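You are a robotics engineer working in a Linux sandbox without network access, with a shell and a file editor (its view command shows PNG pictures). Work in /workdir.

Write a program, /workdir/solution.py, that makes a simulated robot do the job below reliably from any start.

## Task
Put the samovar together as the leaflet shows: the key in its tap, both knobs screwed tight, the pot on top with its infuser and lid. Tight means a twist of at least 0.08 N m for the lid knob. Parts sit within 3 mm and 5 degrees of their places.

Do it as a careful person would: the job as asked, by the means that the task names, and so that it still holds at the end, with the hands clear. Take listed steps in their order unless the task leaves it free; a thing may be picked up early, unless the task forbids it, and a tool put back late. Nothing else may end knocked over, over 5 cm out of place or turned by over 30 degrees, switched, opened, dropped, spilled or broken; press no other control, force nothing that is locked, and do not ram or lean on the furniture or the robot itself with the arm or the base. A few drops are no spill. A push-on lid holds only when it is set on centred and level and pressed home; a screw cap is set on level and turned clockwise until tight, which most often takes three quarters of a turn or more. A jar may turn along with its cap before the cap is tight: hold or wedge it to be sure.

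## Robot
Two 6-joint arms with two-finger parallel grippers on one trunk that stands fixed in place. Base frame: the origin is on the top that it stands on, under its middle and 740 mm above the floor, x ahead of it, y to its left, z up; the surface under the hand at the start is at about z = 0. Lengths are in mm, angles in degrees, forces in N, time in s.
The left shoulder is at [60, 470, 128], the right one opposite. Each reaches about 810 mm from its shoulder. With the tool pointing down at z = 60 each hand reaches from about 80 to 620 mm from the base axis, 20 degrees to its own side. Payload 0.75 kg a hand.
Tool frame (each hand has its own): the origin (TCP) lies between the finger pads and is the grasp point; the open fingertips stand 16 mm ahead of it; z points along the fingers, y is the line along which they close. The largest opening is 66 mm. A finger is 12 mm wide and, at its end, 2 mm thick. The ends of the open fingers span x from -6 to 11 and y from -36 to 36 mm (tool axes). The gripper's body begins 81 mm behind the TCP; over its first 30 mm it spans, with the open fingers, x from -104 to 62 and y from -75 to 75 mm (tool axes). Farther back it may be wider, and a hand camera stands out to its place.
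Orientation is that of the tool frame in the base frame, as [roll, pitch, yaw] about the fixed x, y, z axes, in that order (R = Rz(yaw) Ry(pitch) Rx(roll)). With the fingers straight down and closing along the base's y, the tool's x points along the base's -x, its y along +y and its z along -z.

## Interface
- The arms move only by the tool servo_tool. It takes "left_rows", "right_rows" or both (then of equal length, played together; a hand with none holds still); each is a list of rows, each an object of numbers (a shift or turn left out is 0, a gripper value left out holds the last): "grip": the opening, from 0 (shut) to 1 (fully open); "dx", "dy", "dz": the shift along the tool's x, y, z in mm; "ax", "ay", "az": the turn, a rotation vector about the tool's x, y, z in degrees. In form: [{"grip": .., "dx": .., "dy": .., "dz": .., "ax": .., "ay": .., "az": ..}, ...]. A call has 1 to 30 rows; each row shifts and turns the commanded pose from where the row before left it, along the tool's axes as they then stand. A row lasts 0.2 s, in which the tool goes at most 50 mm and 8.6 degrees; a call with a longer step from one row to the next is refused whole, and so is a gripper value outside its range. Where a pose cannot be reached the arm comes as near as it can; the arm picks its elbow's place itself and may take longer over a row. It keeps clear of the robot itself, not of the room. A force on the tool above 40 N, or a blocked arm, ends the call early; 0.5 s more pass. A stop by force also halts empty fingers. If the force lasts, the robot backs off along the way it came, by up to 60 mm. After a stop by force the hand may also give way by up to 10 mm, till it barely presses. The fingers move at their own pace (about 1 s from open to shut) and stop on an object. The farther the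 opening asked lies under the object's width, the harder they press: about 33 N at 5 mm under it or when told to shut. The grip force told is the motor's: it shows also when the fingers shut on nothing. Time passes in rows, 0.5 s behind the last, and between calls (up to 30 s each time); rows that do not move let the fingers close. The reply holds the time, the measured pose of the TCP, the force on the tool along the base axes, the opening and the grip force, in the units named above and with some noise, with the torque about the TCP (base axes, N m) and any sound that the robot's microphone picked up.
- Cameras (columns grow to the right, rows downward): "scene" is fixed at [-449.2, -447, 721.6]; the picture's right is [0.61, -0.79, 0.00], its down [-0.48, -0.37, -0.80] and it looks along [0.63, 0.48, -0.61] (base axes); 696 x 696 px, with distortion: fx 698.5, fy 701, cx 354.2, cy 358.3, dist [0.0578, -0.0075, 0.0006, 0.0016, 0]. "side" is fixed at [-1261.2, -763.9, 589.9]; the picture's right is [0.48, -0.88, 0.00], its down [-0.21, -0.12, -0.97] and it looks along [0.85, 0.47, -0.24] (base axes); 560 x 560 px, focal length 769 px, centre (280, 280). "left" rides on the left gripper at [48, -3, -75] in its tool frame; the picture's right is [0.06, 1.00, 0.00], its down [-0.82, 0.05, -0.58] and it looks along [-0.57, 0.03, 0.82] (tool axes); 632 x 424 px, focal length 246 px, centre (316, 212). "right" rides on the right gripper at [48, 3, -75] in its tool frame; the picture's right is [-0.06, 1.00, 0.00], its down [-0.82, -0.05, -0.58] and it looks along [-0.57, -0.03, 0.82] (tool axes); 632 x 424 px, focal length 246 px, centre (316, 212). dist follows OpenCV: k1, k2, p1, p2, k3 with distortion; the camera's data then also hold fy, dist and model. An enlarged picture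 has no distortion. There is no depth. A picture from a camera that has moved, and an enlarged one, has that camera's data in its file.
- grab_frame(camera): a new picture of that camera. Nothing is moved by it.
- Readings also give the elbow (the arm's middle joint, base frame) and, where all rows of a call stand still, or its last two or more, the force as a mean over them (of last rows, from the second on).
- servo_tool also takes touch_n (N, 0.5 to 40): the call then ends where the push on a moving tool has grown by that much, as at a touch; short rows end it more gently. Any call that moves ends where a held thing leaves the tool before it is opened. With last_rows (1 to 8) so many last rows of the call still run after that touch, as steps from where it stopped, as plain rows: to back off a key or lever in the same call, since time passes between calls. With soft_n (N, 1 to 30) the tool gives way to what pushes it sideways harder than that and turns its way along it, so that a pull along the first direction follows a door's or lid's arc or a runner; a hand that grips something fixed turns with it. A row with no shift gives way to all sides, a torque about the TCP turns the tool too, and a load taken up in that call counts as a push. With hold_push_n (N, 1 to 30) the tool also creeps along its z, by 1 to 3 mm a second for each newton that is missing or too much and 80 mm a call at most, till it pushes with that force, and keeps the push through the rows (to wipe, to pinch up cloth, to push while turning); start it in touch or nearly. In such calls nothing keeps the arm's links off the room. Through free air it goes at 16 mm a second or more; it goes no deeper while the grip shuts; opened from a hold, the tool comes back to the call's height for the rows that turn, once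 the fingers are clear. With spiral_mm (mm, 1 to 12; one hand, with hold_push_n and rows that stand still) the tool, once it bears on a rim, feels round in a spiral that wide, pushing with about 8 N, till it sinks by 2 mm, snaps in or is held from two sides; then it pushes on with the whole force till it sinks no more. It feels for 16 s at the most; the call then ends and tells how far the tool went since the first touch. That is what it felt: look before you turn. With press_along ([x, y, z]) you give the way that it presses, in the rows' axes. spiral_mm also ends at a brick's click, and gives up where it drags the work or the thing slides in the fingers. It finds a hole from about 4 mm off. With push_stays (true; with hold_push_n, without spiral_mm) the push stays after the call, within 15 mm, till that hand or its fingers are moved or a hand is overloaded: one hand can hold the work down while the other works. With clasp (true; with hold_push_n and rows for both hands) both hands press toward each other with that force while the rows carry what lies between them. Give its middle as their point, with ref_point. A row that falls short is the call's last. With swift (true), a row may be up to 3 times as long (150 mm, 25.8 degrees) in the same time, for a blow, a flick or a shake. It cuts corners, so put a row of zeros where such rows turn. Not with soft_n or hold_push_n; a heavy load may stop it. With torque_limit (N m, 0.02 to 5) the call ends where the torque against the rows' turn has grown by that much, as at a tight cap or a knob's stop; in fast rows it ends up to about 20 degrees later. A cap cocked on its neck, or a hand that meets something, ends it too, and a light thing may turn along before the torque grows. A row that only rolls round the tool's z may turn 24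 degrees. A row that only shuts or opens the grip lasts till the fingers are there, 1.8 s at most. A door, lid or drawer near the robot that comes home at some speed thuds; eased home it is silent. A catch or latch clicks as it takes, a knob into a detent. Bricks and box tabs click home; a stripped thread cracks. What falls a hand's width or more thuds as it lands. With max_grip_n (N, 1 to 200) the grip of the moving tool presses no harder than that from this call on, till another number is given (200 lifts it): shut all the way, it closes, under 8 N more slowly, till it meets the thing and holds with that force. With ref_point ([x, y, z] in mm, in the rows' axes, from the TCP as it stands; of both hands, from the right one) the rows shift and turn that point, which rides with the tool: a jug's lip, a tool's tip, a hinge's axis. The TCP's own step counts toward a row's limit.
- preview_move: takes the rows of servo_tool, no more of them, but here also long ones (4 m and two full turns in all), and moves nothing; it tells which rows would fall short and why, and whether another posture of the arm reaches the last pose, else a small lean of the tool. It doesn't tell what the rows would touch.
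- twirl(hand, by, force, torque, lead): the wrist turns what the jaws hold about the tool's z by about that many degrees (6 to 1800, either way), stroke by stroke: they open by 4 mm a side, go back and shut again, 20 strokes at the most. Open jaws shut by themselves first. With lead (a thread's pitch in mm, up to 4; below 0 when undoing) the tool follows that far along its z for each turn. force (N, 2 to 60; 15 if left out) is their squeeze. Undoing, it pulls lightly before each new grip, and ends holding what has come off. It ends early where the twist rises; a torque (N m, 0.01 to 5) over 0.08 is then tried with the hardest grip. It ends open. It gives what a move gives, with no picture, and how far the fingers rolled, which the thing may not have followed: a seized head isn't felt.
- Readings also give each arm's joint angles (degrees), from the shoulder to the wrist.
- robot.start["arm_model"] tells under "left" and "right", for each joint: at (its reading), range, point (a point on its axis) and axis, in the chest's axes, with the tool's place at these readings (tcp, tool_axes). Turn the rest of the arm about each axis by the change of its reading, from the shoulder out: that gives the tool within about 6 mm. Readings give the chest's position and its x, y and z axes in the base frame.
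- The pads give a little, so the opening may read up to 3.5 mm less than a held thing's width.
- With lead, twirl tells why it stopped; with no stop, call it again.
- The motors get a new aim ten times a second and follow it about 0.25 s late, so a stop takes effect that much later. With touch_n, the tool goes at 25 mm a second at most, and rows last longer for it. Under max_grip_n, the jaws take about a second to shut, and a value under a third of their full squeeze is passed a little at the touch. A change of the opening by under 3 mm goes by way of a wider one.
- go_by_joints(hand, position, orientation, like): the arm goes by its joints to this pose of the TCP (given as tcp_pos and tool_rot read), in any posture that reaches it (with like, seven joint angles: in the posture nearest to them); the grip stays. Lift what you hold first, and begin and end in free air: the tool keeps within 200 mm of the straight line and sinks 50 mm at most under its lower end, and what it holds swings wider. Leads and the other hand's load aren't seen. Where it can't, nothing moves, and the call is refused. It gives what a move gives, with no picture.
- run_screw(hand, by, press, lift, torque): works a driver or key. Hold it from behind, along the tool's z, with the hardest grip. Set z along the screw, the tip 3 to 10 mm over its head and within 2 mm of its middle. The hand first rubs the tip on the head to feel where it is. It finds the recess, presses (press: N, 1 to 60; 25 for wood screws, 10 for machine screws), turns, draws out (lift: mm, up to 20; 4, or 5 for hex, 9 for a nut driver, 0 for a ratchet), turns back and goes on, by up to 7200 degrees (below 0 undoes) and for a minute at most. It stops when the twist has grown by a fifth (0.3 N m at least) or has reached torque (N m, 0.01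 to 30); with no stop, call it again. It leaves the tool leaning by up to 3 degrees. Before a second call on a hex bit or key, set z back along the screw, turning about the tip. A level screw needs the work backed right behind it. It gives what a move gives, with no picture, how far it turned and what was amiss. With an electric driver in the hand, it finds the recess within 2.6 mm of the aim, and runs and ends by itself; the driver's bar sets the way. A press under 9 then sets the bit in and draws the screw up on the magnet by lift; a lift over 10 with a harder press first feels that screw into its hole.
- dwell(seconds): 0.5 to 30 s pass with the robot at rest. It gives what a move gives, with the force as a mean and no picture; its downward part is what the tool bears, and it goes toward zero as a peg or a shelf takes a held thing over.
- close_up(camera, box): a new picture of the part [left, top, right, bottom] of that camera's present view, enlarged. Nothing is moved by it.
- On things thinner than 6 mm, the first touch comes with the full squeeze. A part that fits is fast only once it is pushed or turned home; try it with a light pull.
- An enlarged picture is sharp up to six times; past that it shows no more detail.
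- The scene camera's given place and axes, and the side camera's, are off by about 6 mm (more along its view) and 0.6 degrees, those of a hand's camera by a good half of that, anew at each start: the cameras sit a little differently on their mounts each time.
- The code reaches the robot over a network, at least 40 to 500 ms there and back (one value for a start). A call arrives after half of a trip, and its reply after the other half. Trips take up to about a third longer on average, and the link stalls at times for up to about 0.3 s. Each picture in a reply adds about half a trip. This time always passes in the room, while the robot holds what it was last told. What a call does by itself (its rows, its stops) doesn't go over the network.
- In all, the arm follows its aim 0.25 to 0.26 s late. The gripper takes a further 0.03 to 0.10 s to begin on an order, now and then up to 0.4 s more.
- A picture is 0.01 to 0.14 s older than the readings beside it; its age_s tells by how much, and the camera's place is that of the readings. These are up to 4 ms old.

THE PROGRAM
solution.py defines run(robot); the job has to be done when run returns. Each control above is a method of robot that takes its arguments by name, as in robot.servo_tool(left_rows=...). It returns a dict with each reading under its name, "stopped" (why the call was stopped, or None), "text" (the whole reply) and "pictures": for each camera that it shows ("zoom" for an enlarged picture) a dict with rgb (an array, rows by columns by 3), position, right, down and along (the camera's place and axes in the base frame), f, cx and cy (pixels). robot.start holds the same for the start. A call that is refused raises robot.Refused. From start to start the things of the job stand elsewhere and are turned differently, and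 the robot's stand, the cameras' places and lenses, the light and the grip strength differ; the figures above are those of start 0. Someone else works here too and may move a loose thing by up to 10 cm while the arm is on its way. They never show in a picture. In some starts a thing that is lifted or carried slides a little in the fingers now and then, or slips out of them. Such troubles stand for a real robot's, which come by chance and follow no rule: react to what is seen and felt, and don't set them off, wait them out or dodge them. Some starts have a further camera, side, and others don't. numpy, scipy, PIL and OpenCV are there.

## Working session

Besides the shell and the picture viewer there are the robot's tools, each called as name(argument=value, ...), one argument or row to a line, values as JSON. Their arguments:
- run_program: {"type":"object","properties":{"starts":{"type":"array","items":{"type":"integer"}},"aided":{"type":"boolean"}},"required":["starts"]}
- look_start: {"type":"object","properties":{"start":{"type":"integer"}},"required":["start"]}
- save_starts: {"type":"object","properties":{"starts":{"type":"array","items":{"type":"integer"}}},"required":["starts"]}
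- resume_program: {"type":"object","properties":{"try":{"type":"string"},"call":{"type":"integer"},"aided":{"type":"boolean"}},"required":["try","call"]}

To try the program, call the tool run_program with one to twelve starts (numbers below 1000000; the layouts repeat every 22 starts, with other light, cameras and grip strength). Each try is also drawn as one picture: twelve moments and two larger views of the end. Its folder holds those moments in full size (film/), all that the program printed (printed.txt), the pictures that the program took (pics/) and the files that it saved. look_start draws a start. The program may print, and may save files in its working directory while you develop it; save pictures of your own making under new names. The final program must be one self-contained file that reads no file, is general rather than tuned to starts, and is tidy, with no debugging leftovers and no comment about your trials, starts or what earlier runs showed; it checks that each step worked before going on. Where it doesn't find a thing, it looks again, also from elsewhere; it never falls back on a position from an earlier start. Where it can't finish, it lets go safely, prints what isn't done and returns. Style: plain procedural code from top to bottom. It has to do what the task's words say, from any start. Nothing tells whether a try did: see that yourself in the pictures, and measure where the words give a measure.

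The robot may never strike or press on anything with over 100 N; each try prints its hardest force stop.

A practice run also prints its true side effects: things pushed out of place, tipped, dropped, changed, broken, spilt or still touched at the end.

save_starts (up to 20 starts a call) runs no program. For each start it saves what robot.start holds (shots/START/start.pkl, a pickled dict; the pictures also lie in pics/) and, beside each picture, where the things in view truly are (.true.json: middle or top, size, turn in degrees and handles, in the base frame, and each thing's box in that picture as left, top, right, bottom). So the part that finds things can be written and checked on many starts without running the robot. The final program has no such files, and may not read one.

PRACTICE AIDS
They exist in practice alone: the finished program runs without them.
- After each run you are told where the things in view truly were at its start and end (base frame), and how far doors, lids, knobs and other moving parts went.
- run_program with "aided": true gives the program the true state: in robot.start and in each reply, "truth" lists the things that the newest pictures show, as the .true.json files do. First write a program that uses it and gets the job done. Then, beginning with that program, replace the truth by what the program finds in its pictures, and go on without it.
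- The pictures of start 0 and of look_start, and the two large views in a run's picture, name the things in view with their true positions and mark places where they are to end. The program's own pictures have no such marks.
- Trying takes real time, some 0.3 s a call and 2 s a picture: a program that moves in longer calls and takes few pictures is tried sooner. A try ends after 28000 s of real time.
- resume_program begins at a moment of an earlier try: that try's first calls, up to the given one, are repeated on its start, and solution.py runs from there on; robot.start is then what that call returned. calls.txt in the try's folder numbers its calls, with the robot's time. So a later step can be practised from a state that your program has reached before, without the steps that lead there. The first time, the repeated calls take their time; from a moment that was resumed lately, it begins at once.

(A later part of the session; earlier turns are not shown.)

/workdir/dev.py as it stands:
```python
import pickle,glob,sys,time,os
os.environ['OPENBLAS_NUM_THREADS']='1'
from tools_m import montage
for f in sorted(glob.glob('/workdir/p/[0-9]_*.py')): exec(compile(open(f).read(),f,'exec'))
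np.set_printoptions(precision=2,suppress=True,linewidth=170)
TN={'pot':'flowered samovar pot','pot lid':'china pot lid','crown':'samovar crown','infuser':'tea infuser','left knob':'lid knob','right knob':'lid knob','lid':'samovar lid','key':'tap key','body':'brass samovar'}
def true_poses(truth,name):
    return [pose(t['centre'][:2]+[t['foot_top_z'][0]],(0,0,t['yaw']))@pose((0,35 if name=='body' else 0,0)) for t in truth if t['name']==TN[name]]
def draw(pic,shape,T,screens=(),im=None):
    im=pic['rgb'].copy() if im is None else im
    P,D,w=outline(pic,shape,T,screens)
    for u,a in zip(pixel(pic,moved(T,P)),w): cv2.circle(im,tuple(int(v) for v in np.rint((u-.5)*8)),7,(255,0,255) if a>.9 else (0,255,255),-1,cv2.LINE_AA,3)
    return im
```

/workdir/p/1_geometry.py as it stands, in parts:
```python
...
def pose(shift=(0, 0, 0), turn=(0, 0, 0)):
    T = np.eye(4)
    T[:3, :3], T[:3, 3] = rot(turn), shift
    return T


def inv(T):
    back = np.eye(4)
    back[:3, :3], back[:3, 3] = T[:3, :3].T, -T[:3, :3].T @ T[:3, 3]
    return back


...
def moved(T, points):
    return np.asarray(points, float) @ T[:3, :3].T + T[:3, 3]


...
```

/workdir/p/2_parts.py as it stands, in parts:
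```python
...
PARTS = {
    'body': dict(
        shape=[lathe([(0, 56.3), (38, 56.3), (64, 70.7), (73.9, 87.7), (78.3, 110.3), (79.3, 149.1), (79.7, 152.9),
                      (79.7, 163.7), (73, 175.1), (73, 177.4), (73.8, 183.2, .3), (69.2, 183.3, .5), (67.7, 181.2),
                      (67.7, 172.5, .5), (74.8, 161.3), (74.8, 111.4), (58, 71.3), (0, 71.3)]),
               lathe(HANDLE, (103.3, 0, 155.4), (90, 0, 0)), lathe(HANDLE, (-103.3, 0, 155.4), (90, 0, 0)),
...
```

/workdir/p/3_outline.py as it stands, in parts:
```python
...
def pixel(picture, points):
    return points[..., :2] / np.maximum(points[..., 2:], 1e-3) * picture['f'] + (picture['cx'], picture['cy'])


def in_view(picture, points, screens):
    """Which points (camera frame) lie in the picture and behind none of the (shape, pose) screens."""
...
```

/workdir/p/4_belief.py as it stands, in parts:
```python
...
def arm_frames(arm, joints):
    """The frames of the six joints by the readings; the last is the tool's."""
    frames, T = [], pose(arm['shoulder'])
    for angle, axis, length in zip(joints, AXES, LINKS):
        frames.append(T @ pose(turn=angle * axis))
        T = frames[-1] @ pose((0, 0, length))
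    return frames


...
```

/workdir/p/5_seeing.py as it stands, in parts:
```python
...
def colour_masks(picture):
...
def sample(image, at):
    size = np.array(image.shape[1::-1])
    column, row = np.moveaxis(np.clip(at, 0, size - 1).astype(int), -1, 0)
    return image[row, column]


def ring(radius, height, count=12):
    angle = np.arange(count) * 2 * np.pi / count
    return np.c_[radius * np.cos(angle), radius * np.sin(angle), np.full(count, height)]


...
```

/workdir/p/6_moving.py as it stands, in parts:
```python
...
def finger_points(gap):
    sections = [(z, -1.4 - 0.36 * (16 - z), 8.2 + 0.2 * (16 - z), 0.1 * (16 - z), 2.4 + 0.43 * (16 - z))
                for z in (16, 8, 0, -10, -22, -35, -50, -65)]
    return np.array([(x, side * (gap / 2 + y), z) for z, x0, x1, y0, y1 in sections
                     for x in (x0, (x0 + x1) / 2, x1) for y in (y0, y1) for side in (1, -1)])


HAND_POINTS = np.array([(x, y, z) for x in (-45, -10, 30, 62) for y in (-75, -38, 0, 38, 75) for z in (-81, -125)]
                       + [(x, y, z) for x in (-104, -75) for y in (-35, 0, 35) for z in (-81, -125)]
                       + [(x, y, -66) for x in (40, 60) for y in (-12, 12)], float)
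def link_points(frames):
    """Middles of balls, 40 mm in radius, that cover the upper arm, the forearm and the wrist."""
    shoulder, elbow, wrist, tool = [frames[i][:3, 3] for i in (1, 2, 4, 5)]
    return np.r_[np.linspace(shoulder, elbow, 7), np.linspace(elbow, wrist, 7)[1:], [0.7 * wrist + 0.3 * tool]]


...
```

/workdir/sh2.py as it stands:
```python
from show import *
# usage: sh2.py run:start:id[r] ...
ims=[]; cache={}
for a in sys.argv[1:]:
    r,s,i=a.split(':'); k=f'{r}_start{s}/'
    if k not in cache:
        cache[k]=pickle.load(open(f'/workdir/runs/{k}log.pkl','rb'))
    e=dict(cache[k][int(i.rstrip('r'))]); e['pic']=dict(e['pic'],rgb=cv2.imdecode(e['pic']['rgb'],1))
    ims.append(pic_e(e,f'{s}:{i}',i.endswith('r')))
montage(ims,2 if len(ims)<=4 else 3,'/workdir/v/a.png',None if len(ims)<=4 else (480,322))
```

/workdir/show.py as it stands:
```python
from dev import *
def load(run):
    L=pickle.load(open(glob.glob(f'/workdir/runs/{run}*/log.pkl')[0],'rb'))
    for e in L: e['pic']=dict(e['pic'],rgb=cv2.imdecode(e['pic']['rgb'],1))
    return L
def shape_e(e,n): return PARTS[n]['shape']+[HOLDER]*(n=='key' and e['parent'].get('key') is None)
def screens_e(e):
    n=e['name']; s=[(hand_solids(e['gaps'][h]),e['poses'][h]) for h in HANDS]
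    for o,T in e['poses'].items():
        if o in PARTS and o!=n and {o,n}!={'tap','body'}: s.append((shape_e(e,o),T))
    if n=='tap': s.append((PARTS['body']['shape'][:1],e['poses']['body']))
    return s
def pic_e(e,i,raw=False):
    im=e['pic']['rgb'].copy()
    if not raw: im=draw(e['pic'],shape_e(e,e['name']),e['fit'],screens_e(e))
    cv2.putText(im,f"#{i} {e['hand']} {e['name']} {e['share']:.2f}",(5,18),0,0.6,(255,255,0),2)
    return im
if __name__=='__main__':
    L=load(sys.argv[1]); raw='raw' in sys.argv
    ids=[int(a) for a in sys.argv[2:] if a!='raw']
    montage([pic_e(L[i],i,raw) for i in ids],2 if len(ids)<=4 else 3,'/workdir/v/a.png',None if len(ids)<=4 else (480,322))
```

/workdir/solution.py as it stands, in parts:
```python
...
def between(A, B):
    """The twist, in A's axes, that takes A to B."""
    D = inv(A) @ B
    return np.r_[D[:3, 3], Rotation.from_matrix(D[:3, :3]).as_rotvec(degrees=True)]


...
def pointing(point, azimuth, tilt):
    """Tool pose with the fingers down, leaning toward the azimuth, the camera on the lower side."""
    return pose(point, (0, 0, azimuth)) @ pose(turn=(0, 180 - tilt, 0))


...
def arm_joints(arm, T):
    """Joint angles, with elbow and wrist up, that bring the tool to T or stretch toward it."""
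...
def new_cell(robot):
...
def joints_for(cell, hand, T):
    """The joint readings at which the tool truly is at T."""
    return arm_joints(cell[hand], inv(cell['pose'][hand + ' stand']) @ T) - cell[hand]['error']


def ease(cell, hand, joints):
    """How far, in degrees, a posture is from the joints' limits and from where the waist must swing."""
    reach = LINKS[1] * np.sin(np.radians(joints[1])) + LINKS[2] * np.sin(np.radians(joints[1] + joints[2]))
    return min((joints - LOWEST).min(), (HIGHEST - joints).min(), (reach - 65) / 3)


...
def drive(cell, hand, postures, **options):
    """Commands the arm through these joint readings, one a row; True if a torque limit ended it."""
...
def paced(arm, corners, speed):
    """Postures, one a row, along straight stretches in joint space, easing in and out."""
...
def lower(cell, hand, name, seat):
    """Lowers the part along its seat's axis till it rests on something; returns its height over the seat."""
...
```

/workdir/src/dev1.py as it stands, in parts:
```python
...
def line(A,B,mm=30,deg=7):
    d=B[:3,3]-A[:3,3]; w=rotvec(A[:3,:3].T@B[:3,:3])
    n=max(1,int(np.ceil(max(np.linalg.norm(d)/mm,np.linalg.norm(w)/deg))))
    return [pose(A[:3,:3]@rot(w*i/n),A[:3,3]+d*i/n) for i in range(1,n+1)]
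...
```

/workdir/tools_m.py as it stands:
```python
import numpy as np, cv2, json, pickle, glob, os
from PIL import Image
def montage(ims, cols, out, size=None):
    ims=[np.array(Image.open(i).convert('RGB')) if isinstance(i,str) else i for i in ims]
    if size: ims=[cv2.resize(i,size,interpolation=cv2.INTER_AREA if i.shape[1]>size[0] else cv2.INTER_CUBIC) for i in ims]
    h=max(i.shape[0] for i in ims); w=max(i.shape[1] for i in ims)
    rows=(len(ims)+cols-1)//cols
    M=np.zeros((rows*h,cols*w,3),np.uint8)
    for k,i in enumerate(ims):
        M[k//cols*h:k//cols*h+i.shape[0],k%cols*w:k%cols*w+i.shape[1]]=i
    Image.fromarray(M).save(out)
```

```bash
cd /workdir; cat > t19.py <<'E'
from show import *
import collections
# shares of confirm fits: true vs false by truth
res=collections.defaultdict(list)
for d in sorted(glob.glob('runs/019_*')):
    L=pickle.load(open(d+'/log.pkl','rb')); best={}
    for i,e in enumerate(L):
        if e['search'] is not None:
            k=(e['pid'],e['name'])
            if k not in best or e['share']>best[k][1]['share']: best[k]=(i,e)
    for i,e in best.values():
        n=e['name']; W=inv(e['view'])@e['fit']; tp=true_poses(e['truth'].values(),n)
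        tr0=[T for T in tp]
        dist=min([np.linalg.norm(T[:2,3]-W[:2,3]) for T in tr0] or [999])
        pic=dict(e['pic'],rgb=cv2.imdecode(e['pic']['rgb'],1)); masks=colour_masks(pic); sh=[]
        for colour,r,h in PARTS[n]['paint']:
            P=moved(e['fit'],ring(r,h,24)); P=P[in_view(pic,P,[s for s in screens_e(e)[:2]])]
            sh.append(sample(masks[colour],pixel(pic,P)).mean() if len(P) else 0)
        res[n.split()[-1] if 'knob' in n else n,dist<25].append(f"{e['share']:.2f}/{min(sh):.1f}" + (f"({d[-2:]}#{i})" if (dist<25)!=(e['share']>.45) else ''))
for k in sorted(res): print(k,' '.join(sorted(res[k])[-12:] if not k[1] else sorted(res[k])))
E
python t19.py
```

```text
('body', np.False_) 0.23/0.9 0.23/1.0 0.24/0.8 0.24/1.0 0.26/0.8 0.27/1.0 0.28/1.0 0.29/0.8 0.30/0.9 0.33/0.6 0.37/0.9 0.39/1.0
('body', np.True_) 0.25/0.8(t7#173) 0.26/0.8(t7#85) 0.27/0.8(t7#126) 0.27/0.8(t7#81) 0.28/0.8(t7#176) 0.30/1.0(t7#90) 0.31/1.0(t7#154) 0.33/1.0(t7#180) 0.39/1.0(t7#200) 0.45/1.0 0.49/1.0 0.56/0.7 0.56/1.0 0.57/1.0 0.57/1.0 0.57/1.0 0.57/1.0 0.58/1.0 0.58/1.0 0.59/1.0 0.59/1.0 0.60/0.7 0.60/0.7 0.60/0.7 0.60/1.0 0.60/1.0 0.61/0.7 0.61/1.0 0.61/1.0 0.61/1.0 0.63/0.7 0.64/1.0 0.64/1.0 0.65/1.0 0.69/0.7 0.69/0.7 0.70/0.8
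('crown', np.False_) 0.16/1.0 0.16/1.0 0.17/0.8 0.17/1.0 0.17/1.0 0.18/0.7 0.19/1.0 0.19/1.0 0.20/1.0 0.20/1.0 0.21/1.0 0.21/1.0
('crown', np.True_) 0.55/1.0 0.57/0.9 0.57/1.0 0.58/1.0 0.60/1.0 0.60/1.0 0.61/0.8 0.61/1.0 0.61/1.0 0.61/1.0 0.62/1.0 0.62/1.0 0.62/1.0 0.62/1.0 0.62/1.0 0.64/1.0 0.65/1.0 0.65/1.0 0.66/0.9 0.66/1.0 0.66/1.0 0.71/1.0
('infuser', np.False_) 0.09/0.7 0.12/0.7 0.29/0.7
('infuser', np.True_) 0.64/1.0 0.66/1.0 0.67/1.0 0.67/1.0 0.69/1.0 0.70/1.0 0.70/1.0 0.70/1.0 0.72/1.0 0.72/1.0 0.73/1.0 0.82/1.0
('key', np.False_) 0.28/1.0 0.29/0.0 0.29/0.0 0.29/0.0 0.29/0.7 0.30/0.3 0.31/0.3 0.31/0.6 0.31/1.0 0.32/0.2 0.33/1.0 0.34/0.0
('key', np.True_) 0.60/0.5 0.60/0.9 0.63/0.5 0.63/1.0 0.64/0.6 0.64/0.7 0.64/0.7 0.65/0.6 0.67/0.2 0.69/0.5 0.70/0.3 0.70/0.7
('knob', np.False_) 0.41/0.2 0.74/0.0(16#14) 0.75/0.0(t2#8) 0.75/1.0(17#17) 0.79/1.0(12#7) 0.81/1.0(15#16) 0.82/1.0(t9#7) 0.85/0.0(t4#12) 0.85/1.0(11#10) 0.87/0.2(10#8) 0.89/1.0(t8#8) 0.90/1.0(t1#10)
('knob', np.True_) 0.70/1.0 0.72/1.0 0.75/1.0 0.75/1.0 0.76/1.0 0.77/1.0 0.78/1.0 0.80/0.8 0.80/1.0 0.82/1.0 0.83/1.0 0.84/1.0
('lid', np.True_) 0.57/0.9 0.58/1.0 0.61/0.9 0.62/0.8 0.63/0.8 0.64/1.0 0.65/0.9 0.66/0.8 0.67/0.9 0.67/1.0 0.69/1.0 0.69/1.0
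('pot', np.True_) 0.50/1.0 0.51/1.0 0.53/1.0 0.54/1.0 0.54/1.0 0.54/1.0 0.56/1.0 0.58/1.0 0.58/1.0 0.59/1.0 0.60/1.0 0.60/1.0
('pot lid', np.True_) 0.69/1.0 0.75/1.0 0.79/1.0 0.81/1.0 0.82/1.0 0.82/1.0 0.82/1.0 0.83/1.0 0.84/1.0 0.84/1.0 0.85/1.0 0.86/1.0 0.87/1.0 0.91/1.0
```

```bash
cd /workdir; grep -h "plan left right knob\|plan left left knob" runs/019*/trace.txt | sort -u | cut -c1-100; grep -h "robot's body" runs/*/trace.txt | cut -c1-220 | sort | uniq | head; grep -rn "preview" runs/*/solution.py src/* 2>/dev/null | head -5; grep -rl -i "preview" runs/*/printed.txt runs/*/trace.txt 2>/dev/null
```

```text
[122] plan left left knob tilt 0 joints [-84.6  -7.5 138.3  -1.8  48.3   3.2]
[128] plan left left knob tilt 0 joints [-86.6  -4.3 135.5  -2.   48.1   3.8]
[139] plan left left knob tilt 0 joints [-90.2 -11.4 141.3  -3.3  49.5   2.8]
[140] plan left left knob tilt 0 joints [-90.3  -5.8 136.9  -3.3  47.9  -0.1]
[140] plan left left knob tilt 0 joints [-94.5   7.1 125.    2.8  48.7  26.4]
[153] plan left left knob tilt 0 joints [-95.8  -6.4 137.7   2.8  49.7  -3.8]
[165] plan left left knob tilt 0 joints [-83.9  -4.9 136.6  -2.1  47.4   6.1]
[166] plan left left knob tilt 0 joints [-91.1  -8.6 139.8  -0.3  48.8  -0.5]
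[176] plan left left knob tilt 0 joints [-84.5  -6.2 137.8   1.4  48.1  -5.9]
[176] plan left left knob tilt 0 joints [-85.1 -10.7 140.1  -2.1  50.2   7.3]
[188] plan left left knob tilt 0 joints [-90.6  -9.8 140.1  -1.5  49.9   0.6]
[244] plan left right knob tilt 20 joints [-81.5  -1.2 136.3   0.9  64.    4.4]
[293] plan left right knob tilt 15 joints [-85.8  -3.3 136.8  -1.1  61.    3.6]
[320] plan left right knob tilt 15 joints [-81.8  -5.2 138.9  -0.6  60.7  -1.4]
[323] plan left right knob tilt 25 joints [-89.9  -0.7 137.4  -3.8  67.8   2.1]
[332] plan left right knob tilt 25 joints [-89.7  -0.7 137.6  -3.5  67.7   2.1]
[334] plan left right knob tilt 20 joints [-89.1  -3.7 138.8  -1.2  65.5   2. ]
[340] plan left right knob tilt 25 joints [-89.6  -0.7 137.6  -3.5  67.7   2.3]
[344] plan left right knob tilt 20 joints [-85.7   0.4 135.1  -0.5  63.5   3.9]
[344] plan left right knob tilt 20 joints [-89.   -3.7 138.7  -1.1  65.4   1.9]
[349] plan left right knob tilt 25 joints [-89.5  -0.6 137.6  -3.5  67.7   2.4]
[353] plan left right knob tilt 20 joints [-89.1  -3.7 138.8  -1.1  65.3   1.7]
[358] plan left right knob tilt 25 joints [-86.1  -0.1 136.3  -0.6  68.4   5.3]
[364] plan left right knob tilt 20 joints [-89.2  -3.8 138.8  -1.   65.2   1.5]
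[390] plan left right knob tilt 15 joints [-96.7  -5.4 138.8   0.8  62.5  -3.2]
[329] !! servo_tool None ["left hand out of reach, approached as far as the arm can: row 1 (row 1: the arm would meet the robot's body; short by 5.0 mm and 0.0 degrees)"]
[330] !! servo_tool None ["left hand out of reach, approached as far as the arm can: row 2 (row 2: the arm would meet the robot's body; short by 5.0 mm and 0.0 degrees)"]
[338] !! servo_tool None ["left hand out of reach, approached as far as the arm can: row 2 (row 2: the arm would meet the robot's body; short by 5.0 mm and 0.0 degrees)"]
[342] !! servo_tool None ["left hand out of reach, approached as far as the arm can: row 1 (row 1: the arm would meet the robot's body; short by 3.0 mm and 0.0 degrees)"]
[347] !! servo_tool None ["left hand out of reach, approached as far as the arm can: row 2 (row 2: the arm would meet the robot's body; short by 5.0 mm and 0.0 degrees)"]
[351] !! servo_tool None ["left hand out of reach, approached as far as the arm can: row 5 (row 5: the arm would meet the robot's body; short by 3.0 mm and 0.0 degrees)"]
[357] !! servo_tool None ["left hand out of reach, approached as far as the arm can: row 1 (row 1: the arm would meet the robot's body; short by 5.0 mm and 0.0 degrees)"]
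[362] !! servo_tool None ["left hand out of reach, approached as far as the arm can: row 4 (row 4: the arm would meet the robot's body; short by 3.0 mm and 0.0 degrees)"]
[382] !! servo_tool None ["left hand out of reach, approached as far as the arm can: row 3 (row 3: the arm would meet the robot's body; short by 6.0 mm and 0.0 degrees)"]
runs/003_start0/solution.py:11:    r=robot.preview_move(left_rows=[dict(dz=-20,ay=-8)]*4); print(r)
runs/011_start5/solution.py:97:    print(robot.preview_move(right_rows=[dict(dx=50,dz=100)])); 
```

```bash
cd /workdir; grep -o "'text': .\{0,500\}" runs/003_start0/printed.txt | tail -3 | cut -c1-600; grep -i -E "row|reach" runs/011_start5/printed.txt | cut -c1-700 | head -5
cp solution.py /tmp/solution_019.py
cat p/[0-6]_*.py > solution.py; cat >> solution.py <<'E'
import pickle
def run(robot):
    cell=new_cell(robot); out=[]
    for hand in ('left',):
        arm=cell[hand]
        drive(cell,hand,paced(arm,[arm['joints'],joints_for(cell,hand,pointing((60,270,150),-90,0))],40))
        for az in (-90,-60,-120,0,90,180,45):
          for tilt in (-45,-35,-25,-15,0,15,30):
            for z in (18,60):
                lo,hi=40,260; txt=''
                for _ in range(6):
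                    d=(lo+hi)/2; T=pointing((60,470-d,z),az,tilt)
                    if ease(cell,hand,arm_joints(arm,T))<-40: lo=d; continue
                    r=robot.preview_move(left_rows=[dict(zip(('dx','dy','dz','ax','ay','az'),between(arm['command'],T).tolist()))])
                    bad='short' in r['text'] and 'no row' not in r['text'].lower()
                    out.append((az,tilt,z,d,r['text']))
                    if len(out)<4: print(r)
                    if 'short by' in r['text']: lo=d
                    else: hi=d
    pickle.dump(out,open('prev.pkl','wb'))
E
```

```text
'text': 'taken', 'taken': '', 'truth': [{'name': 'brass samovar', 'centre': [208.0, 15.0, 92.0], 'size': [223.0, 231.0, 183.0], 'yaw': -90.0, 'tilt': 0, 'foot_top_z': [0.0, 183.0]}, {'name': 'tap key', 'centre': [74.0, 215.0, 38.0], 'size': [34.0, 20.0, 59.0], 'yaw': -86.0, 'tilt': 0, 'foot_top_z': [8.0, 67.0]}, {'name': 'samovar lid', 'centre': [220.0, 279.0, 26.0], 'size': [146.0, 146.0, 43.0], 'yaw': -86.0, 'tilt': 0, 'foot_top_z': [4.0, 47.0]}, {'name': 'samovar crown', 'centre': [93.0, -288.0, 24.0
'text': "t: 3.2\nleft_tcp_pos: [297.3, 162.4, 353.1]\nleft_tool_rot: [178.7, 30.7, 179.1]\nleft_ft_force: [3.4, -7.3, 6.5]\nleft_wrist_torque: [0.17, 0.13, 0.07]\nleft_finger_gap: 66.2\nleft_gripper_force: 0.0\nleft_joint angles: [66.4, -1.0, 0.0, 72.4, -28.4, 95.4, 59.8]\nleft_elbow: [84.6, 420.9, 426.4]\nright_tcp_pos: [276.0, -90.0, 279.9]\nright_tool_rot: [-179.5, -0.3, -180.0]\nright_ft_force: [-2.8, -4.4, -3.4]\nright_wrist_torque: [0.18, -0.09, -0.02]\nright_finger_gap: 66.2\nright_gripper_force:
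'text': 'every row is in reach', 'every row is in reach': '', 'truth': [{'name': 'brass samovar', 'centre': [208.0, 15.0, 92.0], 'size': [223.0, 231.0, 183.0], 'yaw': -90.0, 'tilt': 0, 'foot_top_z': [0.0, 183.0]}, {'name': 'tap key', 'centre': [74.0, 215.0, 38.0], 'size': [34.0, 20.0, 59.0], 'yaw': -86.0, 'tilt': 0, 'foot_top_z': [8.0, 67.0]}, {'name': 'samovar lid', 'centre': [220.0, 279.0, 26.0], 'size': [146.0, 146.0, 43.0], 'yaw': -86.0, 'tilt': 0, 'foot_top_z': [4.0, 47.0]}, {'name': 'samovar crown
{'stopped': None, 'text': 'every row is in reach', 'every row is in reach': '', 'truth': [{'name': 'brass samovar', 'centre': [202.0, 2.0, 92.0], 'size': [223.0, 231.0, 183.0], 'yaw': -88.0, 'tilt': 0, 'foot_top_z': [0.0, 183.0]}, {'name': 'tap key', 'centre': [34.0, 212.0, 38.0], 'size': [34.0, 20.0, 59.0], 'yaw': -92.0, 'tilt': 0, 'foot_top_z': [8.0, 67.0]}, {'name': 'samovar lid', 'centre': [186.0, 262.0, 26.0], 'size': [146.0, 146.0, 43.0], 'yaw': -92.0, 'tilt': 0, 'foot_top_z': [4.0, 47.0]}, {'name': 'samovar crown', 'centre': [75.0, -297.0, 24.0], 'size': [81.0, 81.0, 40.0], 'yaw': -90.0, 'tilt': 0, 'foot_top_z': [4.0, 44.0]}, {'name': 'flowered samovar pot', 'centre': [237.0, -264.0, 
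```

run_program(
  starts=[12],
  aided=true,
)

```text
start 12: the program ran to its end; ended at 114 s after 589 calls; force stops 0; side effects: none; picture: runs/020_start12/film.png
truly, at the start (base frame, mm): brass samovar middle [203.0, 32.0, 92.0], turned -87.0 degrees; tap key middle [41.0, 237.0, 38.0], turned -91.0 degrees; samovar lid middle [192.0, 290.0, 26.0], turned -91.0 degrees; samovar crown middle [83.0, -281.0, 24.0], turned -85.0 degrees; flowered samovar pot middle [241.0, -233.0, 44.0], turned -85.0 degrees; tea infuser middle [129.0, -183.0, 26.0], turned -85.0 degrees; china pot lid middle [173.0, -306.0, 21.0], turned -85.0 degrees; lid knob middle [58.0, 352.0, 18.0], turned -91.0 degrees; lid knob middle [57.0, 297.0, 18.0], turned -91.0 degrees; samovar leaflet middle [488.0, 336.0, 133.0], turned -87.0 degrees; green tray middle [142.0, 291.0, 15.0], turned -91.0 degrees; green tray middle [159.0, -239.0, 7.0], turned -85.0 degrees
truly, at the end (base frame, mm): brass samovar middle [203.0, 32.0, 92.0], turned -87.0 degrees; tap key middle [41.0, 237.0, 38.0], turned -91.0 degrees; samovar lid middle [192.0, 290.0, 26.0], turned -91.0 degrees; samovar crown middle [83.0, -281.0, 24.0], turned -85.0 degrees; flowered samovar pot middle [241.0, -233.0, 44.0], turned -85.0 degrees; tea infuser middle [129.0, -183.0, 26.0], turned -85.0 degrees; china pot lid middle [173.0, -306.0, 21.0], turned -85.0 degrees; lid knob middle [58.0, 352.0, 18.0], turned -91.0 degrees; lid knob middle [57.0, 297.0, 18.0], turned -91.0 degrees; green tray middle [142.0, 291.0, 15.0], turned -91.0 degrees; samovar leaflet middle [488.0, 336.0, 133.0], turned -87.0 degrees; green tray middle [159.0, -239.0, 7.0], turned -85.0 degrees
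top_z': [4.0, 37.0]}, {'name': 'lid knob', 'centre': [58.0, 352.0, 18.0], 'size': [22.0, 22.0, 28.0], 'yaw': -91.0, 'tilt': 0, 'foot_top_z': [4.0, 32.0]}, {'name': 'lid knob', 'centre': [57.0, 297.0, 18.0], 'size': [22.0, 22.0, 28.0], 'yaw': -91.0, 'tilt': 0, 'foot_top_z': [4.0, 32.0]}, {'name': 'green tray', 'centre': [142.0, 291.0, 15.0], 'size': [210.0, 290.0, 30.0], 'yaw': -91.0, 'tilt': 0, 'foot_top_z': [0.0, 30.0]}, {'name': 'samovar leaflet', 'centre': [488.0, 336.0, 133.0], 'size': [420.0, 193.0, 265.0], 'yaw': -87.0, 'tilt': 0, 'foot_top_z': [0.0, 265.0]}, {'name': 'green tray', 'centre': [159.0, -239.0, 7.0], 'size': [210.0, 290.0, 13.0], 'yaw': -85.0, 'tilt': 0, 'foot_top_z': [0.0, 13.0]}], 'pictures': {}}
{'stopped': None, 'text': 'every row is in reach', 'every row is in reach': '', 'truth': [{'name': 'brass samovar', 'centre': [203.0, 32.0, 92.0], 'size': [223.0, 231.0, 183.0], 'yaw': -87.0, 'tilt': 0, 'foot_top_z': [0.0, 183.0]}, {'name': 'tap key', 'centre': [41.0, 237.0, 38.0], 'size': [34.0, 20.0, 59.0], 'yaw': -91.0, 'tilt': 0, 'foot_top_z': [8.0, 67.0]}, {'name': 'samovar lid', 'centre': [192.0, 290.0, 26.0], 'size': [146.0, 146.0, 43.0], 'yaw': -91.0, 'tilt': 0, 'foot_top_z': [4.0, 47.0]}, {'name': 'samovar crown', 'centre': [83.0, -281.0, 24.0], 'size': [81.0, 81.0, 40.0], 'yaw': -85.0, 'tilt': 0, 'foot_top_z': [4.0, 44.0]}, {'name': 'flowered samovar pot', 'centre': [241.0, -233.0, 44.0], 'size': [154.0, 89.0, 80.0], 'yaw': -85.0, 'tilt': 0, 'foot_top_z': [4.0, 84.0]}, {'name': 'tea infuser', 'centre': [129.0, -183.0, 26.0], 'size': [54.0, 54.0, 44.0], 'yaw': -85.0, 'tilt': 0, 'foot_top_z': [4.0, 49.0]}, {'name': 'china pot lid', 'centre': [173.0, -306.0, 21.0], 'size': [55.0, 55.0, 33.0], 'yaw': -85.0, 'tilt': 0, 'foot_top_z': [4.0, 37.0]}, {'name':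 'lid knob', 'centre': [58.0, 352.0, 18.0], 'size': [22.0, 22.0, 28.0], 'yaw': -91.0, 'tilt': 0, 'foot_top_z': [4.0, 32.0]}, {'name': 'lid knob', 'centre': [57.0, 297.0, 18.0], 'size': [22.0, 22.0, 28.0], 'yaw': -91.0, 'tilt': 0, 'foot_top_z': [4.0, 32.0]}, {'name': 'green tray', 'centre': [142.0, 291.0, 15.0], 'size': [210.0, 290.0, 30.0], 'yaw': -91.0, 'tilt': 0, 'foot_top_z': [0.0, 30.0]}, {'name': 'samovar leaflet', 'centre': [488.0, 336.0, 133.0], 'size': [420.0, 193.0, 265.0], 'yaw': -87.0, 'tilt': 0, 'foot_top_z': [0.0, 265.0]}, {'name': 'green tray', 'centre': [159.0, -239.0, 7.0], 'size': [210.0, 290.0, 13.0], 'yaw': -85.0, 'tilt': 0, 'foot_top_z': [0.0, 13.0]}], 'pictures': {}}
```

```bash
cd /workdir; cat > t20.py <<'E'
from dev import *
import collections,re
O=pickle.load(open('runs/020_start12/prev.pkl','rb'))
print(collections.Counter(re.sub(r'[\d.]+','#',o[4])[:200] for o in O).most_common(8))
st=pickle.load(open('shots/12/start.pkl','rb'))
class R: start=st
cell=new_cell(R); arm=cell['left']
B=collections.defaultdict(lambda:[0,999])
for az,tilt,z,d,t in O:
    if "robot's body" in t: B[az,tilt,z][0]=max(B[az,tilt,z][0],d)
    elif 'short by' not in t: B[az,tilt,z][1]=min(B[az,tilt,z][1],d)
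for (az,tilt,z),(lo,hi) in B.items():
    if hi-lo<5:
        T=pointing((60,470-(lo+hi)/2,z),az,tilt); q=arm_joints(arm,T); fr=arm_frames(arm,q); links=link_points(fr)
        pts=moved(T,np.r_[HAND_POINTS,finger_points(66)]); D=np.linalg.norm(pts[:,None]-links[:5],axis=2); i,j=np.unravel_index((D-(82,70,60,55,55)).argmin(),D.shape)
        ax=np.hypot(*(pts[:,:2]-(60,470)).T); k=ax.argmin()
        print(az,tilt,z,round((lo+hi)/2),q.round(),'own %.0f'%(D[i,j]-(82,70,60,55,55)[j]),j,'| axis %.0f z %.0f'%(ax[k],pts[k,2]),'sh in tool',moved(inv(T),arm['shoulder']).round())
E
python t20.py
```

```text
[('every row is in reach', 260), ("left hand would fall short: row # (row #: the arm would meet the robot's body; short by # mm and # degrees; no clear posture reaches the last pose from here; it does with the tool turned by [#, #, #] ", 99), ("left hand would fall short: row # (row #: the arm would meet the robot's body; short by # mm and # degrees; no clear posture reaches the last pose from here; it does with the tool turned by [#, #, -#]", 93), ("left hand would fall short: row # (row #: the arm would meet the robot's body; short by # mm and # degrees; no clear posture reaches the last pose from here)", 67), ('left hand would fall short: row # (row #: joint # at its end (# is at the shoulder); short by # mm and # degrees; no clear posture reaches the last pose from here; it does with the tool turned by [#, ', 40), ("left hand would fall short: row # (row #: the arm would meet the robot's body; short by # mm and # degrees; no clear posture reaches the last pose from here; it does with the tool turned by [#, -#, -#", 12), ("left hand would fall short: row # (row #: the arm would meet the robot's body; short by # mm and # degrees; no clear posture reaches the last pose from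 here; it does with the tool turned by [-#, #, -#", 6), ("left hand would fall short: row # (row #: the arm would meet the robot's body; short by # mm and # degrees; another posture of the arm reaches the last pose)", 5)]
-90 -45 18 110 [-90.  19. 130.   0.  76.   0.] own 35 0 | axis 99 z 12 sh in tool [156.   0.   0.]
-90 -45 60 124 [-90.  13. 126.   0.  86.   0.] own 49 0 | axis 112 z 54 sh in tool [136.   0.  40.]
-90 -35 18 110 [-90.  10. 135.  -0.  69.   0.] own 20 0 | axis 100 z 106 sh in tool [154.   0. -27.]
-90 -35 60 121 [-90.   4. 130.   0.  81.   0.] own 30 0 | axis 110 z 52 sh in tool [138.   0.  14.]
-90 -25 18 114 [-90.   2. 139.  -0.  64.  -0.] own 10 0 | axis 88 z 103 sh in tool [150.   0. -52.]
-90 -25 60 124 [-90.  -4. 134.  -0.  75.   0.] own 18 0 | axis 98 z 145 sh in tool [141.   0.  -9.]
-90 -15 18 117 [-90.  -6. 144.  -0.  58.   0.] own -2 0 | axis 77 z 97 sh in tool [142.   0. -76.]
-90 -15 60 121 [-90. -14. 139.  -0.  70.   0.] own -0 0 | axis 81 z 139 sh in tool [134.   0. -34.]
-90 0 18 135 [-90. -16. 149.  -0.  47.  -0.] own -8 0 | axis 73 z 99 sh in tool [ 135.    0. -110.]
-90 0 60 124 [-90. -27. 145.  -0.  62.  -0.] own -18 0 | axis 62 z 141 sh in tool [124.   0. -68.]
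-90 15 18 190 [-90. -14. 149.  -0.  29.  -0.] own 16 0 | axis 97 z 123 sh in tool [ 155.    0. -155.]
-90 15 60 131 [-90. -41. 152.  -0.  54.   0.] own -31 0 | axis 39 z 165 sh in tool [ 109.    0. -100.]
-90 30 18 203 [-90. -17. 157.   0.  10.  -0.] own 11 0 | axis 87 z 95 sh in tool [ 121.    0. -197.]
-90 30 60 155 [-90. -48. 157.   0.  41.  -0.] own -42 0 | axis 39 z 137 sh in tool [ 100.    0. -137.]
-60 -45 18 121 [-74.  19. 130. -10.  75.  -7.] own 37 0 | axis 91 z 12 sh in tool [152.  60.  -4.]
-60 -45 60 128 [-74.  12. 127. -10.  85.  -9.] own 39 0 | axis 98 z 54 sh in tool [126.  64.  30.]
-60 -35 18 121 [-75.  11. 135.  -9.  69.  -9.] own 20 0 | axis 92 z 10 sh in tool [149.  60. -30.]
-60 -35 60 124 [-76.   3. 131.  -9.  80. -11.] own 28 0 | axis 95 z 52 sh in tool [127.  62.   6.]
-60 -25 18 128 [-78.   3. 138.  -9.  63. -13.] own 8 0 | axis 89 z 118 sh in tool [147.  64. -53.]
-60 -25 60 124 [-78.  -5. 135.  -8.  74. -14.] own 10 0 | axis 87 z 160 sh in tool [126.  62. -16.]
-60 -15 18 138 [-82.  -3. 141.  -7.  56. -18.] own 0 0 | axis 81 z 112 sh in tool [144.  69. -75.]
-60 -15 60 128 [-81. -13. 139.  -6.  69. -19.] own -5 0 | axis 72 z 154 sh in tool [124.  64. -37.]
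-60 0 18 148 [-90. -13. 147.   0.  46. -30.] own -14 0 | axis 66 z 99 sh in tool [ 129.   74. -110.]
-60 0 60 131 [-90. -26. 144.   0.  61. -30.] own -28 0 | axis 52 z 141 sh in tool [114.  66. -68.]
-60 15 18 179 [-101.  -14.  149.   18.   34.  -55.] own -17 0 | axis 65 z 123 sh in tool [ 122.   90. -146.]
-60 15 60 141 [-105.  -34.  149.   13.   55.  -52.] own -40 0 | axis 31 z 165 sh in tool [101.  71. -97.]
-60 30 18 190 [-116.  -14.  155.   52.   32.  -99.] own -21 0 | axis 52 z 95 sh in tool [  87.   95. -177.]
-60 30 60 155 [-126.  -36.  154.   35.   54.  -85.] own -61 0 | axis 18 z 137 sh in tool [  82.   78. -126.]
-120 -45 18 131 [-106.   20.  128.   10.   76.    8.] own 46 0 | axis 101 z 12 sh in tool [158. -66.   3.]
-120 -45 60 141 [-105.   14.  124.   11.   86.   10.] own 50 0 | axis 111 z 54 sh in tool [135. -71.  39.]
-120 -35 18 135 [-104.   13.  132.   10.   70.   10.] own 31 0 | axis 106 z 10 sh in tool [159. -67. -23.]
-120 -35 60 138 [-104.    5.  129.    9.   80.   12.] own 38 0 | axis 109 z 52 sh in tool [137. -69.  13.]
-120 -25 18 135 [-101.    5.  137.    9.   63.   13.] own 14 0 | axis 95 z 118 sh in tool [152. -67. -50.]
-120 -25 60 138 [-101.   -3.  133.    8.   74.   15.] own 21 0 | axis 98 z 160 sh in tool [137. -69. -11.]
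-120 -15 18 145 [-98.  -2. 140.   7.  56.  18.] own 6 0 | axis 87 z 112 sh in tool [150. -72. -74.]
-120 -15 60 138 [-98. -11. 137.   6.  68.  19.] own 3 0 | axis 81 z 154 sh in tool [133. -69. -35.]
-120 0 18 159 [-90. -10. 145.  -0.  45.  30.] own -5 0 | axis 75 z 99 sh in tool [ 137.  -79. -110.]
-120 0 60 148 [-90. -21. 142.  -0.  59.  30.] own -14 0 | axis 66 z 141 sh in tool [129. -74. -68.]
-120 15 18 172 [-79. -16. 150. -17.  35.  55.] own -24 0 | axis 58 z 123 sh in tool [ 116.  -86. -145.]
-120 15 60 155 [-77. -30. 148. -13.  52.  50.] own -28 0 | axis 42 z 165 sh in tool [ 112.  -78. -100.]
-120 30 18 193 [-65. -13. 155. -53.  31.  99.] own -18 0 | axis 55 z 95 sh in tool [  90.  -97. -179.]
-120 30 60 176 [-61. -29. 152. -36.  47.  82.] own -43 0 | axis 38 z 137 sh in tool [  98.  -88. -135.]
0 -45 18 169 [-50.  15. 137. -36.  66. -23.] own 13 0 | axis 95 z 119 sh in tool [ 78. 169. -78.]
0 -45 60 155 [-48.   4. 137. -33.  76. -29.] own 6 0 | axis 81 z 161 sh in tool [ 48. 155. -48.]
0 -35 18 169 [-56.   7. 139. -33.  60. -32.] own 12 0 | axis 94 z 120 sh in tool [ 63. 169. -90.]
0 -35 60 155 [-54.  -4. 138. -29.  71. -38.] own 3 0 | axis 80 z 162 sh in tool [ 39. 155. -56.]
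0 -25 18 169 [-63.   0. 141. -28.  54. -44.] own 15 0 | axis 94 z 157 sh in tool [  46.  169. -100.]
0 -25 60 159 [-62. -10. 139. -24.  66. -49.] own 4 0 | axis 84 z 199 sh in tool [ 29. 159. -62.]
0 -15 18 169 [-73.  -5. 142. -19.  48. -59.] own 14 0 | axis 94 z 147 sh in tool [  28.  169. -106.]
0 -15 60 159 [-72. -15. 140. -16.  61. -63.] own 4 0 | axis 84 z 189 sh in tool [ 18. 159. -66.]
0 0 18 169 [-90.  -8. 143.   0.  45. -90.] own 14 0 | axis 94 z 99 sh in tool [  -0.  169. -110.]
0 0 60 162 [-90. -17. 140.   0.  58. -90.] own 7 0 | axis 88 z 141 sh in tool [ -0. 162. -68.]
0 15 18 183 [-106.   -2.  140.   20.   48. -120.] own 29 0 | axis 108 z 150 sh in tool [ -28.  183. -106.]
0 15 60 162 [-108.  -14.  139.   16.   61. -116.] own 7 0 | axis 88 z 192 sh in tool [-18. 162. -66.]
0 30 18 183 [-119.    6.  138.   32.   56. -141.] own 27 0 | axis 108 z 111 sh in tool [-55. 183. -95.]
0 30 60 165 [-121.   -6.  137.   28.   68. -136.] own 12 0 | axis 90 z 153 sh in tool [-34. 166. -59.]
90 -25 60 203 [ -90.  -26.  149.   -0.   32. -180.] own -26 0 | axis 56 z 129 sh in tool [-156.    0. -148.]
90 -15 18 234 [ -90.   -4.  141.   -0.   27. -180.] own 21 0 | axis 101 z 112 sh in tool [-198.    0. -167.]
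180 -45 18 179 [-128.   16.  135.   37.   66.   24.] own 24 0 | axis 105 z 119 sh in tool [  78. -179.  -78.]
180 -45 60 162 [-131.    5.  136.   33.   75.   30.] own 12 0 | axis 88 z 161 sh in tool [  48. -162.  -48.]
180 -35 18 179 [-123.    9.  138.   34.   60.   33.] own 23 0 | axis 104 z 120 sh in tool [  63. -179.  -90.]
180 -35 60 162 [-125.   -3.  137.   30.   70.   38.] own 9 0 | axis 87 z 162 sh in tool [  39. -162.  -56.]
180 -25 18 179 [-115.    2.  139.   28.   53.   45.] own 25 0 | axis 104 z 157 sh in tool [  46. -179. -100.]
180 -25 60 162 [-118.   -9.  138.   24.   65.   49.] own 7 0 | axis 87 z 199 sh in tool [  29. -162.  -62.]
180 -15 18 183 [-106.   -2.  140.   20.   48.   60.] own 27 0 | axis 108 z 147 sh in tool [  28. -183. -106.]
180 -15 60 162 [-108.  -14.  139.   16.   61.   64.] own 7 0 | axis 87 z 189 sh in tool [  18. -162.  -66.]
180 0 18 169 [-90.  -8. 143.  -0.  45.  90.] own 14 0 | axis 94 z 143 sh in tool [  -0. -169. -110.]
180 0 60 159 [-90. -18. 140.  -0.  58.  90.] own 3 0 | axis 84 z 141 sh in tool [  -0. -159.  -68.]
180 15 18 165 [-73.  -5. 143. -19.  49. 121.] own 12 0 | axis 91 z 150 sh in tool [ -28. -166. -106.]
180 15 60 159 [-72. -15. 140. -16.  61. 117.] own 3 0 | axis 84 z 192 sh in tool [ -18. -159.  -66.]
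180 30 18 169 [-59.   4. 140. -31.  57. 143.] own 14 0 | axis 94 z 111 sh in tool [ -55. -169.  -95.]
180 30 60 155 [-57.  -8. 139. -27.  68. 137.] own 2 0 | axis 80 z 153 sh in tool [ -34. -155.  -59.]
45 -45 18 217 [-50.   6. 150. -71.  48. -34.] own 19 0 | axis 85 z 75 sh in tool [ -31.  154. -186.]
45 -45 60 190 [-42. -12. 151. -55.  59. -50.] own -20 0 | axis 61 z 117 sh in tool [ -47.  134. -143.]
45 -35 18 210 [-58.  -2. 149. -59.  41. -54.] own 8 0 | axis 84 z 95 sh in tool [ -59.  149. -175.]
45 -35 60 183 [-51. -19. 149. -44.  55. -68.] own -23 0 | axis 58 z 137 sh in tool [ -67.  129. -130.]
45 -25 18 200 [-67.  -7. 148. -41.  37. -79.] own 1 0 | axis 82 z 112 sh in tool [ -82.  141. -159.]
45 -25 60 176 [-63. -22. 147. -31.  52. -89.] own -18 0 | axis 58 z 154 sh in tool [ -84.  124. -114.]
45 -15 18 186 [ -76.  -10.  146.  -21.   37. -105.] own -2 0 | axis 79 z 127 sh in tool [ -99.  132. -140.]
45 -15 60 169 [ -75.  -23.  144.  -17.   52. -110.] own -11 0 | axis 62 z 169 sh in tool [-98. 120. -97.]
45 0 18 172 [ -90.   -7.  143.    0.   45. -135.] own 8 0 | axis 89 z 99 sh in tool [-122.  122. -110.]
45 0 60 159 [ -90.  -18.  140.    0.   58. -135.] own -4 0 | axis 77 z 141 sh in tool [-112.  112.  -68.]
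45 15 18 162 [-100.    0.  138.   10.   55. -152.] own 5 0 | axis 87 z 123 sh in tool [-139.  115.  -77.]
45 15 60 152 [-101.  -10.  136.    9.   67. -151.] own 4 0 | axis 77 z 165 sh in tool [-121.  107.  -38.]
45 30 18 152 [-108.   10.  133.   15.   65. -162.] own 11 0 | axis 92 z 140 sh in tool [-148.  107.  -42.]
45 30 60 148 [-108.    1.  131.   14.   76. -160.] own 18 1 | axis 89 z 182 sh in tool [-125.  105.   -6.]
```

```bash
cd /workdir; cat > t21.py <<'E'
from show import *
# in-hand history: grip-point offset and tilt in the hand over time
for d in sorted(glob.glob(f'runs/{sys.argv[1]}_*')):
    L=pickle.load(open(d+'/log.pkl','rb')); first={}; line={}
    for i,e in enumerate(L):
        n=e['name']
        if e['parent'].get(n)==e['hand']:
            G=inv(e['poses'][e['hand']])@e['fit']; g=pose(PARTS[n]['grip'])
            if n not in first: first[n]=inv(e['poses'][e['hand']])@e['T']
            t=between(first[n]@g,G@g); t[5]*=PARTS[n]['symmetry']>0
            line.setdefault(n,[]).append((np.linalg.norm(t[:3]),np.linalg.norm(t[3:]),e['share'],i))
    for n,v in line.items():
        if max(x[0] for x in v)>2.2 or max(x[1] for x in v)>4 or min(x[2] for x in v)<.42: print(d[9:],n,' '.join('%.1f/%.0f/%.2f#%d'%x for x in v))
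E
python t21.py 019
```

```text
start10 key 2.6/4/0.60#34 3.1/4/0.58#35 2.8/5/0.56#38 2.8/4/0.57#41 2.3/4/0.54#44
start11 key 3.5/2/0.59#36 3.3/1/0.57#37 3.7/2/0.57#40
start12 key 2.6/2/0.62#32 2.1/1/0.61#33 2.5/2/0.60#36
start15 key 3.2/2/0.65#42 3.0/2/0.58#43 2.7/2/0.55#46
start16 lid 0.9/0/0.56#50 0.8/0/0.54#51 1.1/3/0.25#54 6.0/2/0.55#55 6.1/2/0.55#57 6.0/2/0.54#60 6.1/2/0.54#62 6.0/2/0.55#65
start2 key 1.5/1/0.59#34 2.6/1/0.58#35 2.5/1/0.58#38
start7 key 2.5/2/0.58#48 2.5/1/0.60#49 2.3/2/0.55#52
start7 left knob 3.0/6/0.40#72 2.6/4/0.23#73 5.2/2/0.24#74 12.8/20/0.37#75
start9 key 1.0/3/0.62#33 2.7/1/0.61#34 3.4/1/0.54#38
```

```bash
cd /workdir; grep -A26 "plan left lid" runs/019_start16/trace.txt | tail -18 | cut -c1-140; python sh2.py 019:16:51 019:16:55 019:4:37 019:11:36 019:9:38 019:1:35
```

```text
[114]   see left lid #50 share 0.56 sig 0.8 d [-0.8  0.1  0.3] [-0.4 -0.1 -0.3] 
[114] turn left lid 0 joints [-68.5  26.8  59.7   2.   84.4 -21.5]
[115] travel right [ 181.  -135.7  320. ] miss [-1.9  0.3 -1.8 -0.  -0.7 -0.1]
[116] travel left [241.   39.  251.2] miss [-2.1 -2.2 -2.1  0.4 -0.2  0.3]
[117]   see left lid #51 share 0.54 sig 0.5 d [ 0.  -0.  -0.3] [ 0.  -0.   0.2] 
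[118]   see right body #52 share 0.69 sig 1.6 d [ 0.4 -1.   1.4] [-0.1 -0.2 -0.7] 
[118]   unseen left body
[119]   see right lid #53 share 0.54 sig 1.9 d [-1.1  0.2  2.2] [ 0.3 -0.   0.7] 
[120] settle 1 miss [-0.9 -0.9 -5.6 -0.3 -0.4 -0.4]
[122]   see left lid #54 share 0.25 sig 4.6 d [ 0.3 -1.6 -0.8] [-3.  -0.3 -0.1] 
[123]   see left lid #55 share 0.55 sig 3.8 d [ 0.1 -0.2 -6.1] [-0.4 -0.1 -1.5] 
[123]   unseen right body
[123]   unseen left body
[124]   see right lid #56 share 0.55 sig 1.3 d [-0.4 -0.1 -0.4] [ 0.2 -0.2  0.4] 
[131] settle 7 miss [ 0.6  0.1 -0.4 -0.2  0.5  0.1]
[132]    low [ 0.2  0.2 14.5  0.3 -0.7  0.2] [-1.86, 4.71, -7.53]
[133]    low [ 0.   0.4 14.8  0.3 -0.7  0.3] [-0.23, 1.14, -4.61]
[134]    low [-0.8  0.1 15.7  0.2 -0.5 -0.1] [-2.88, 7.59, -7.67]
```

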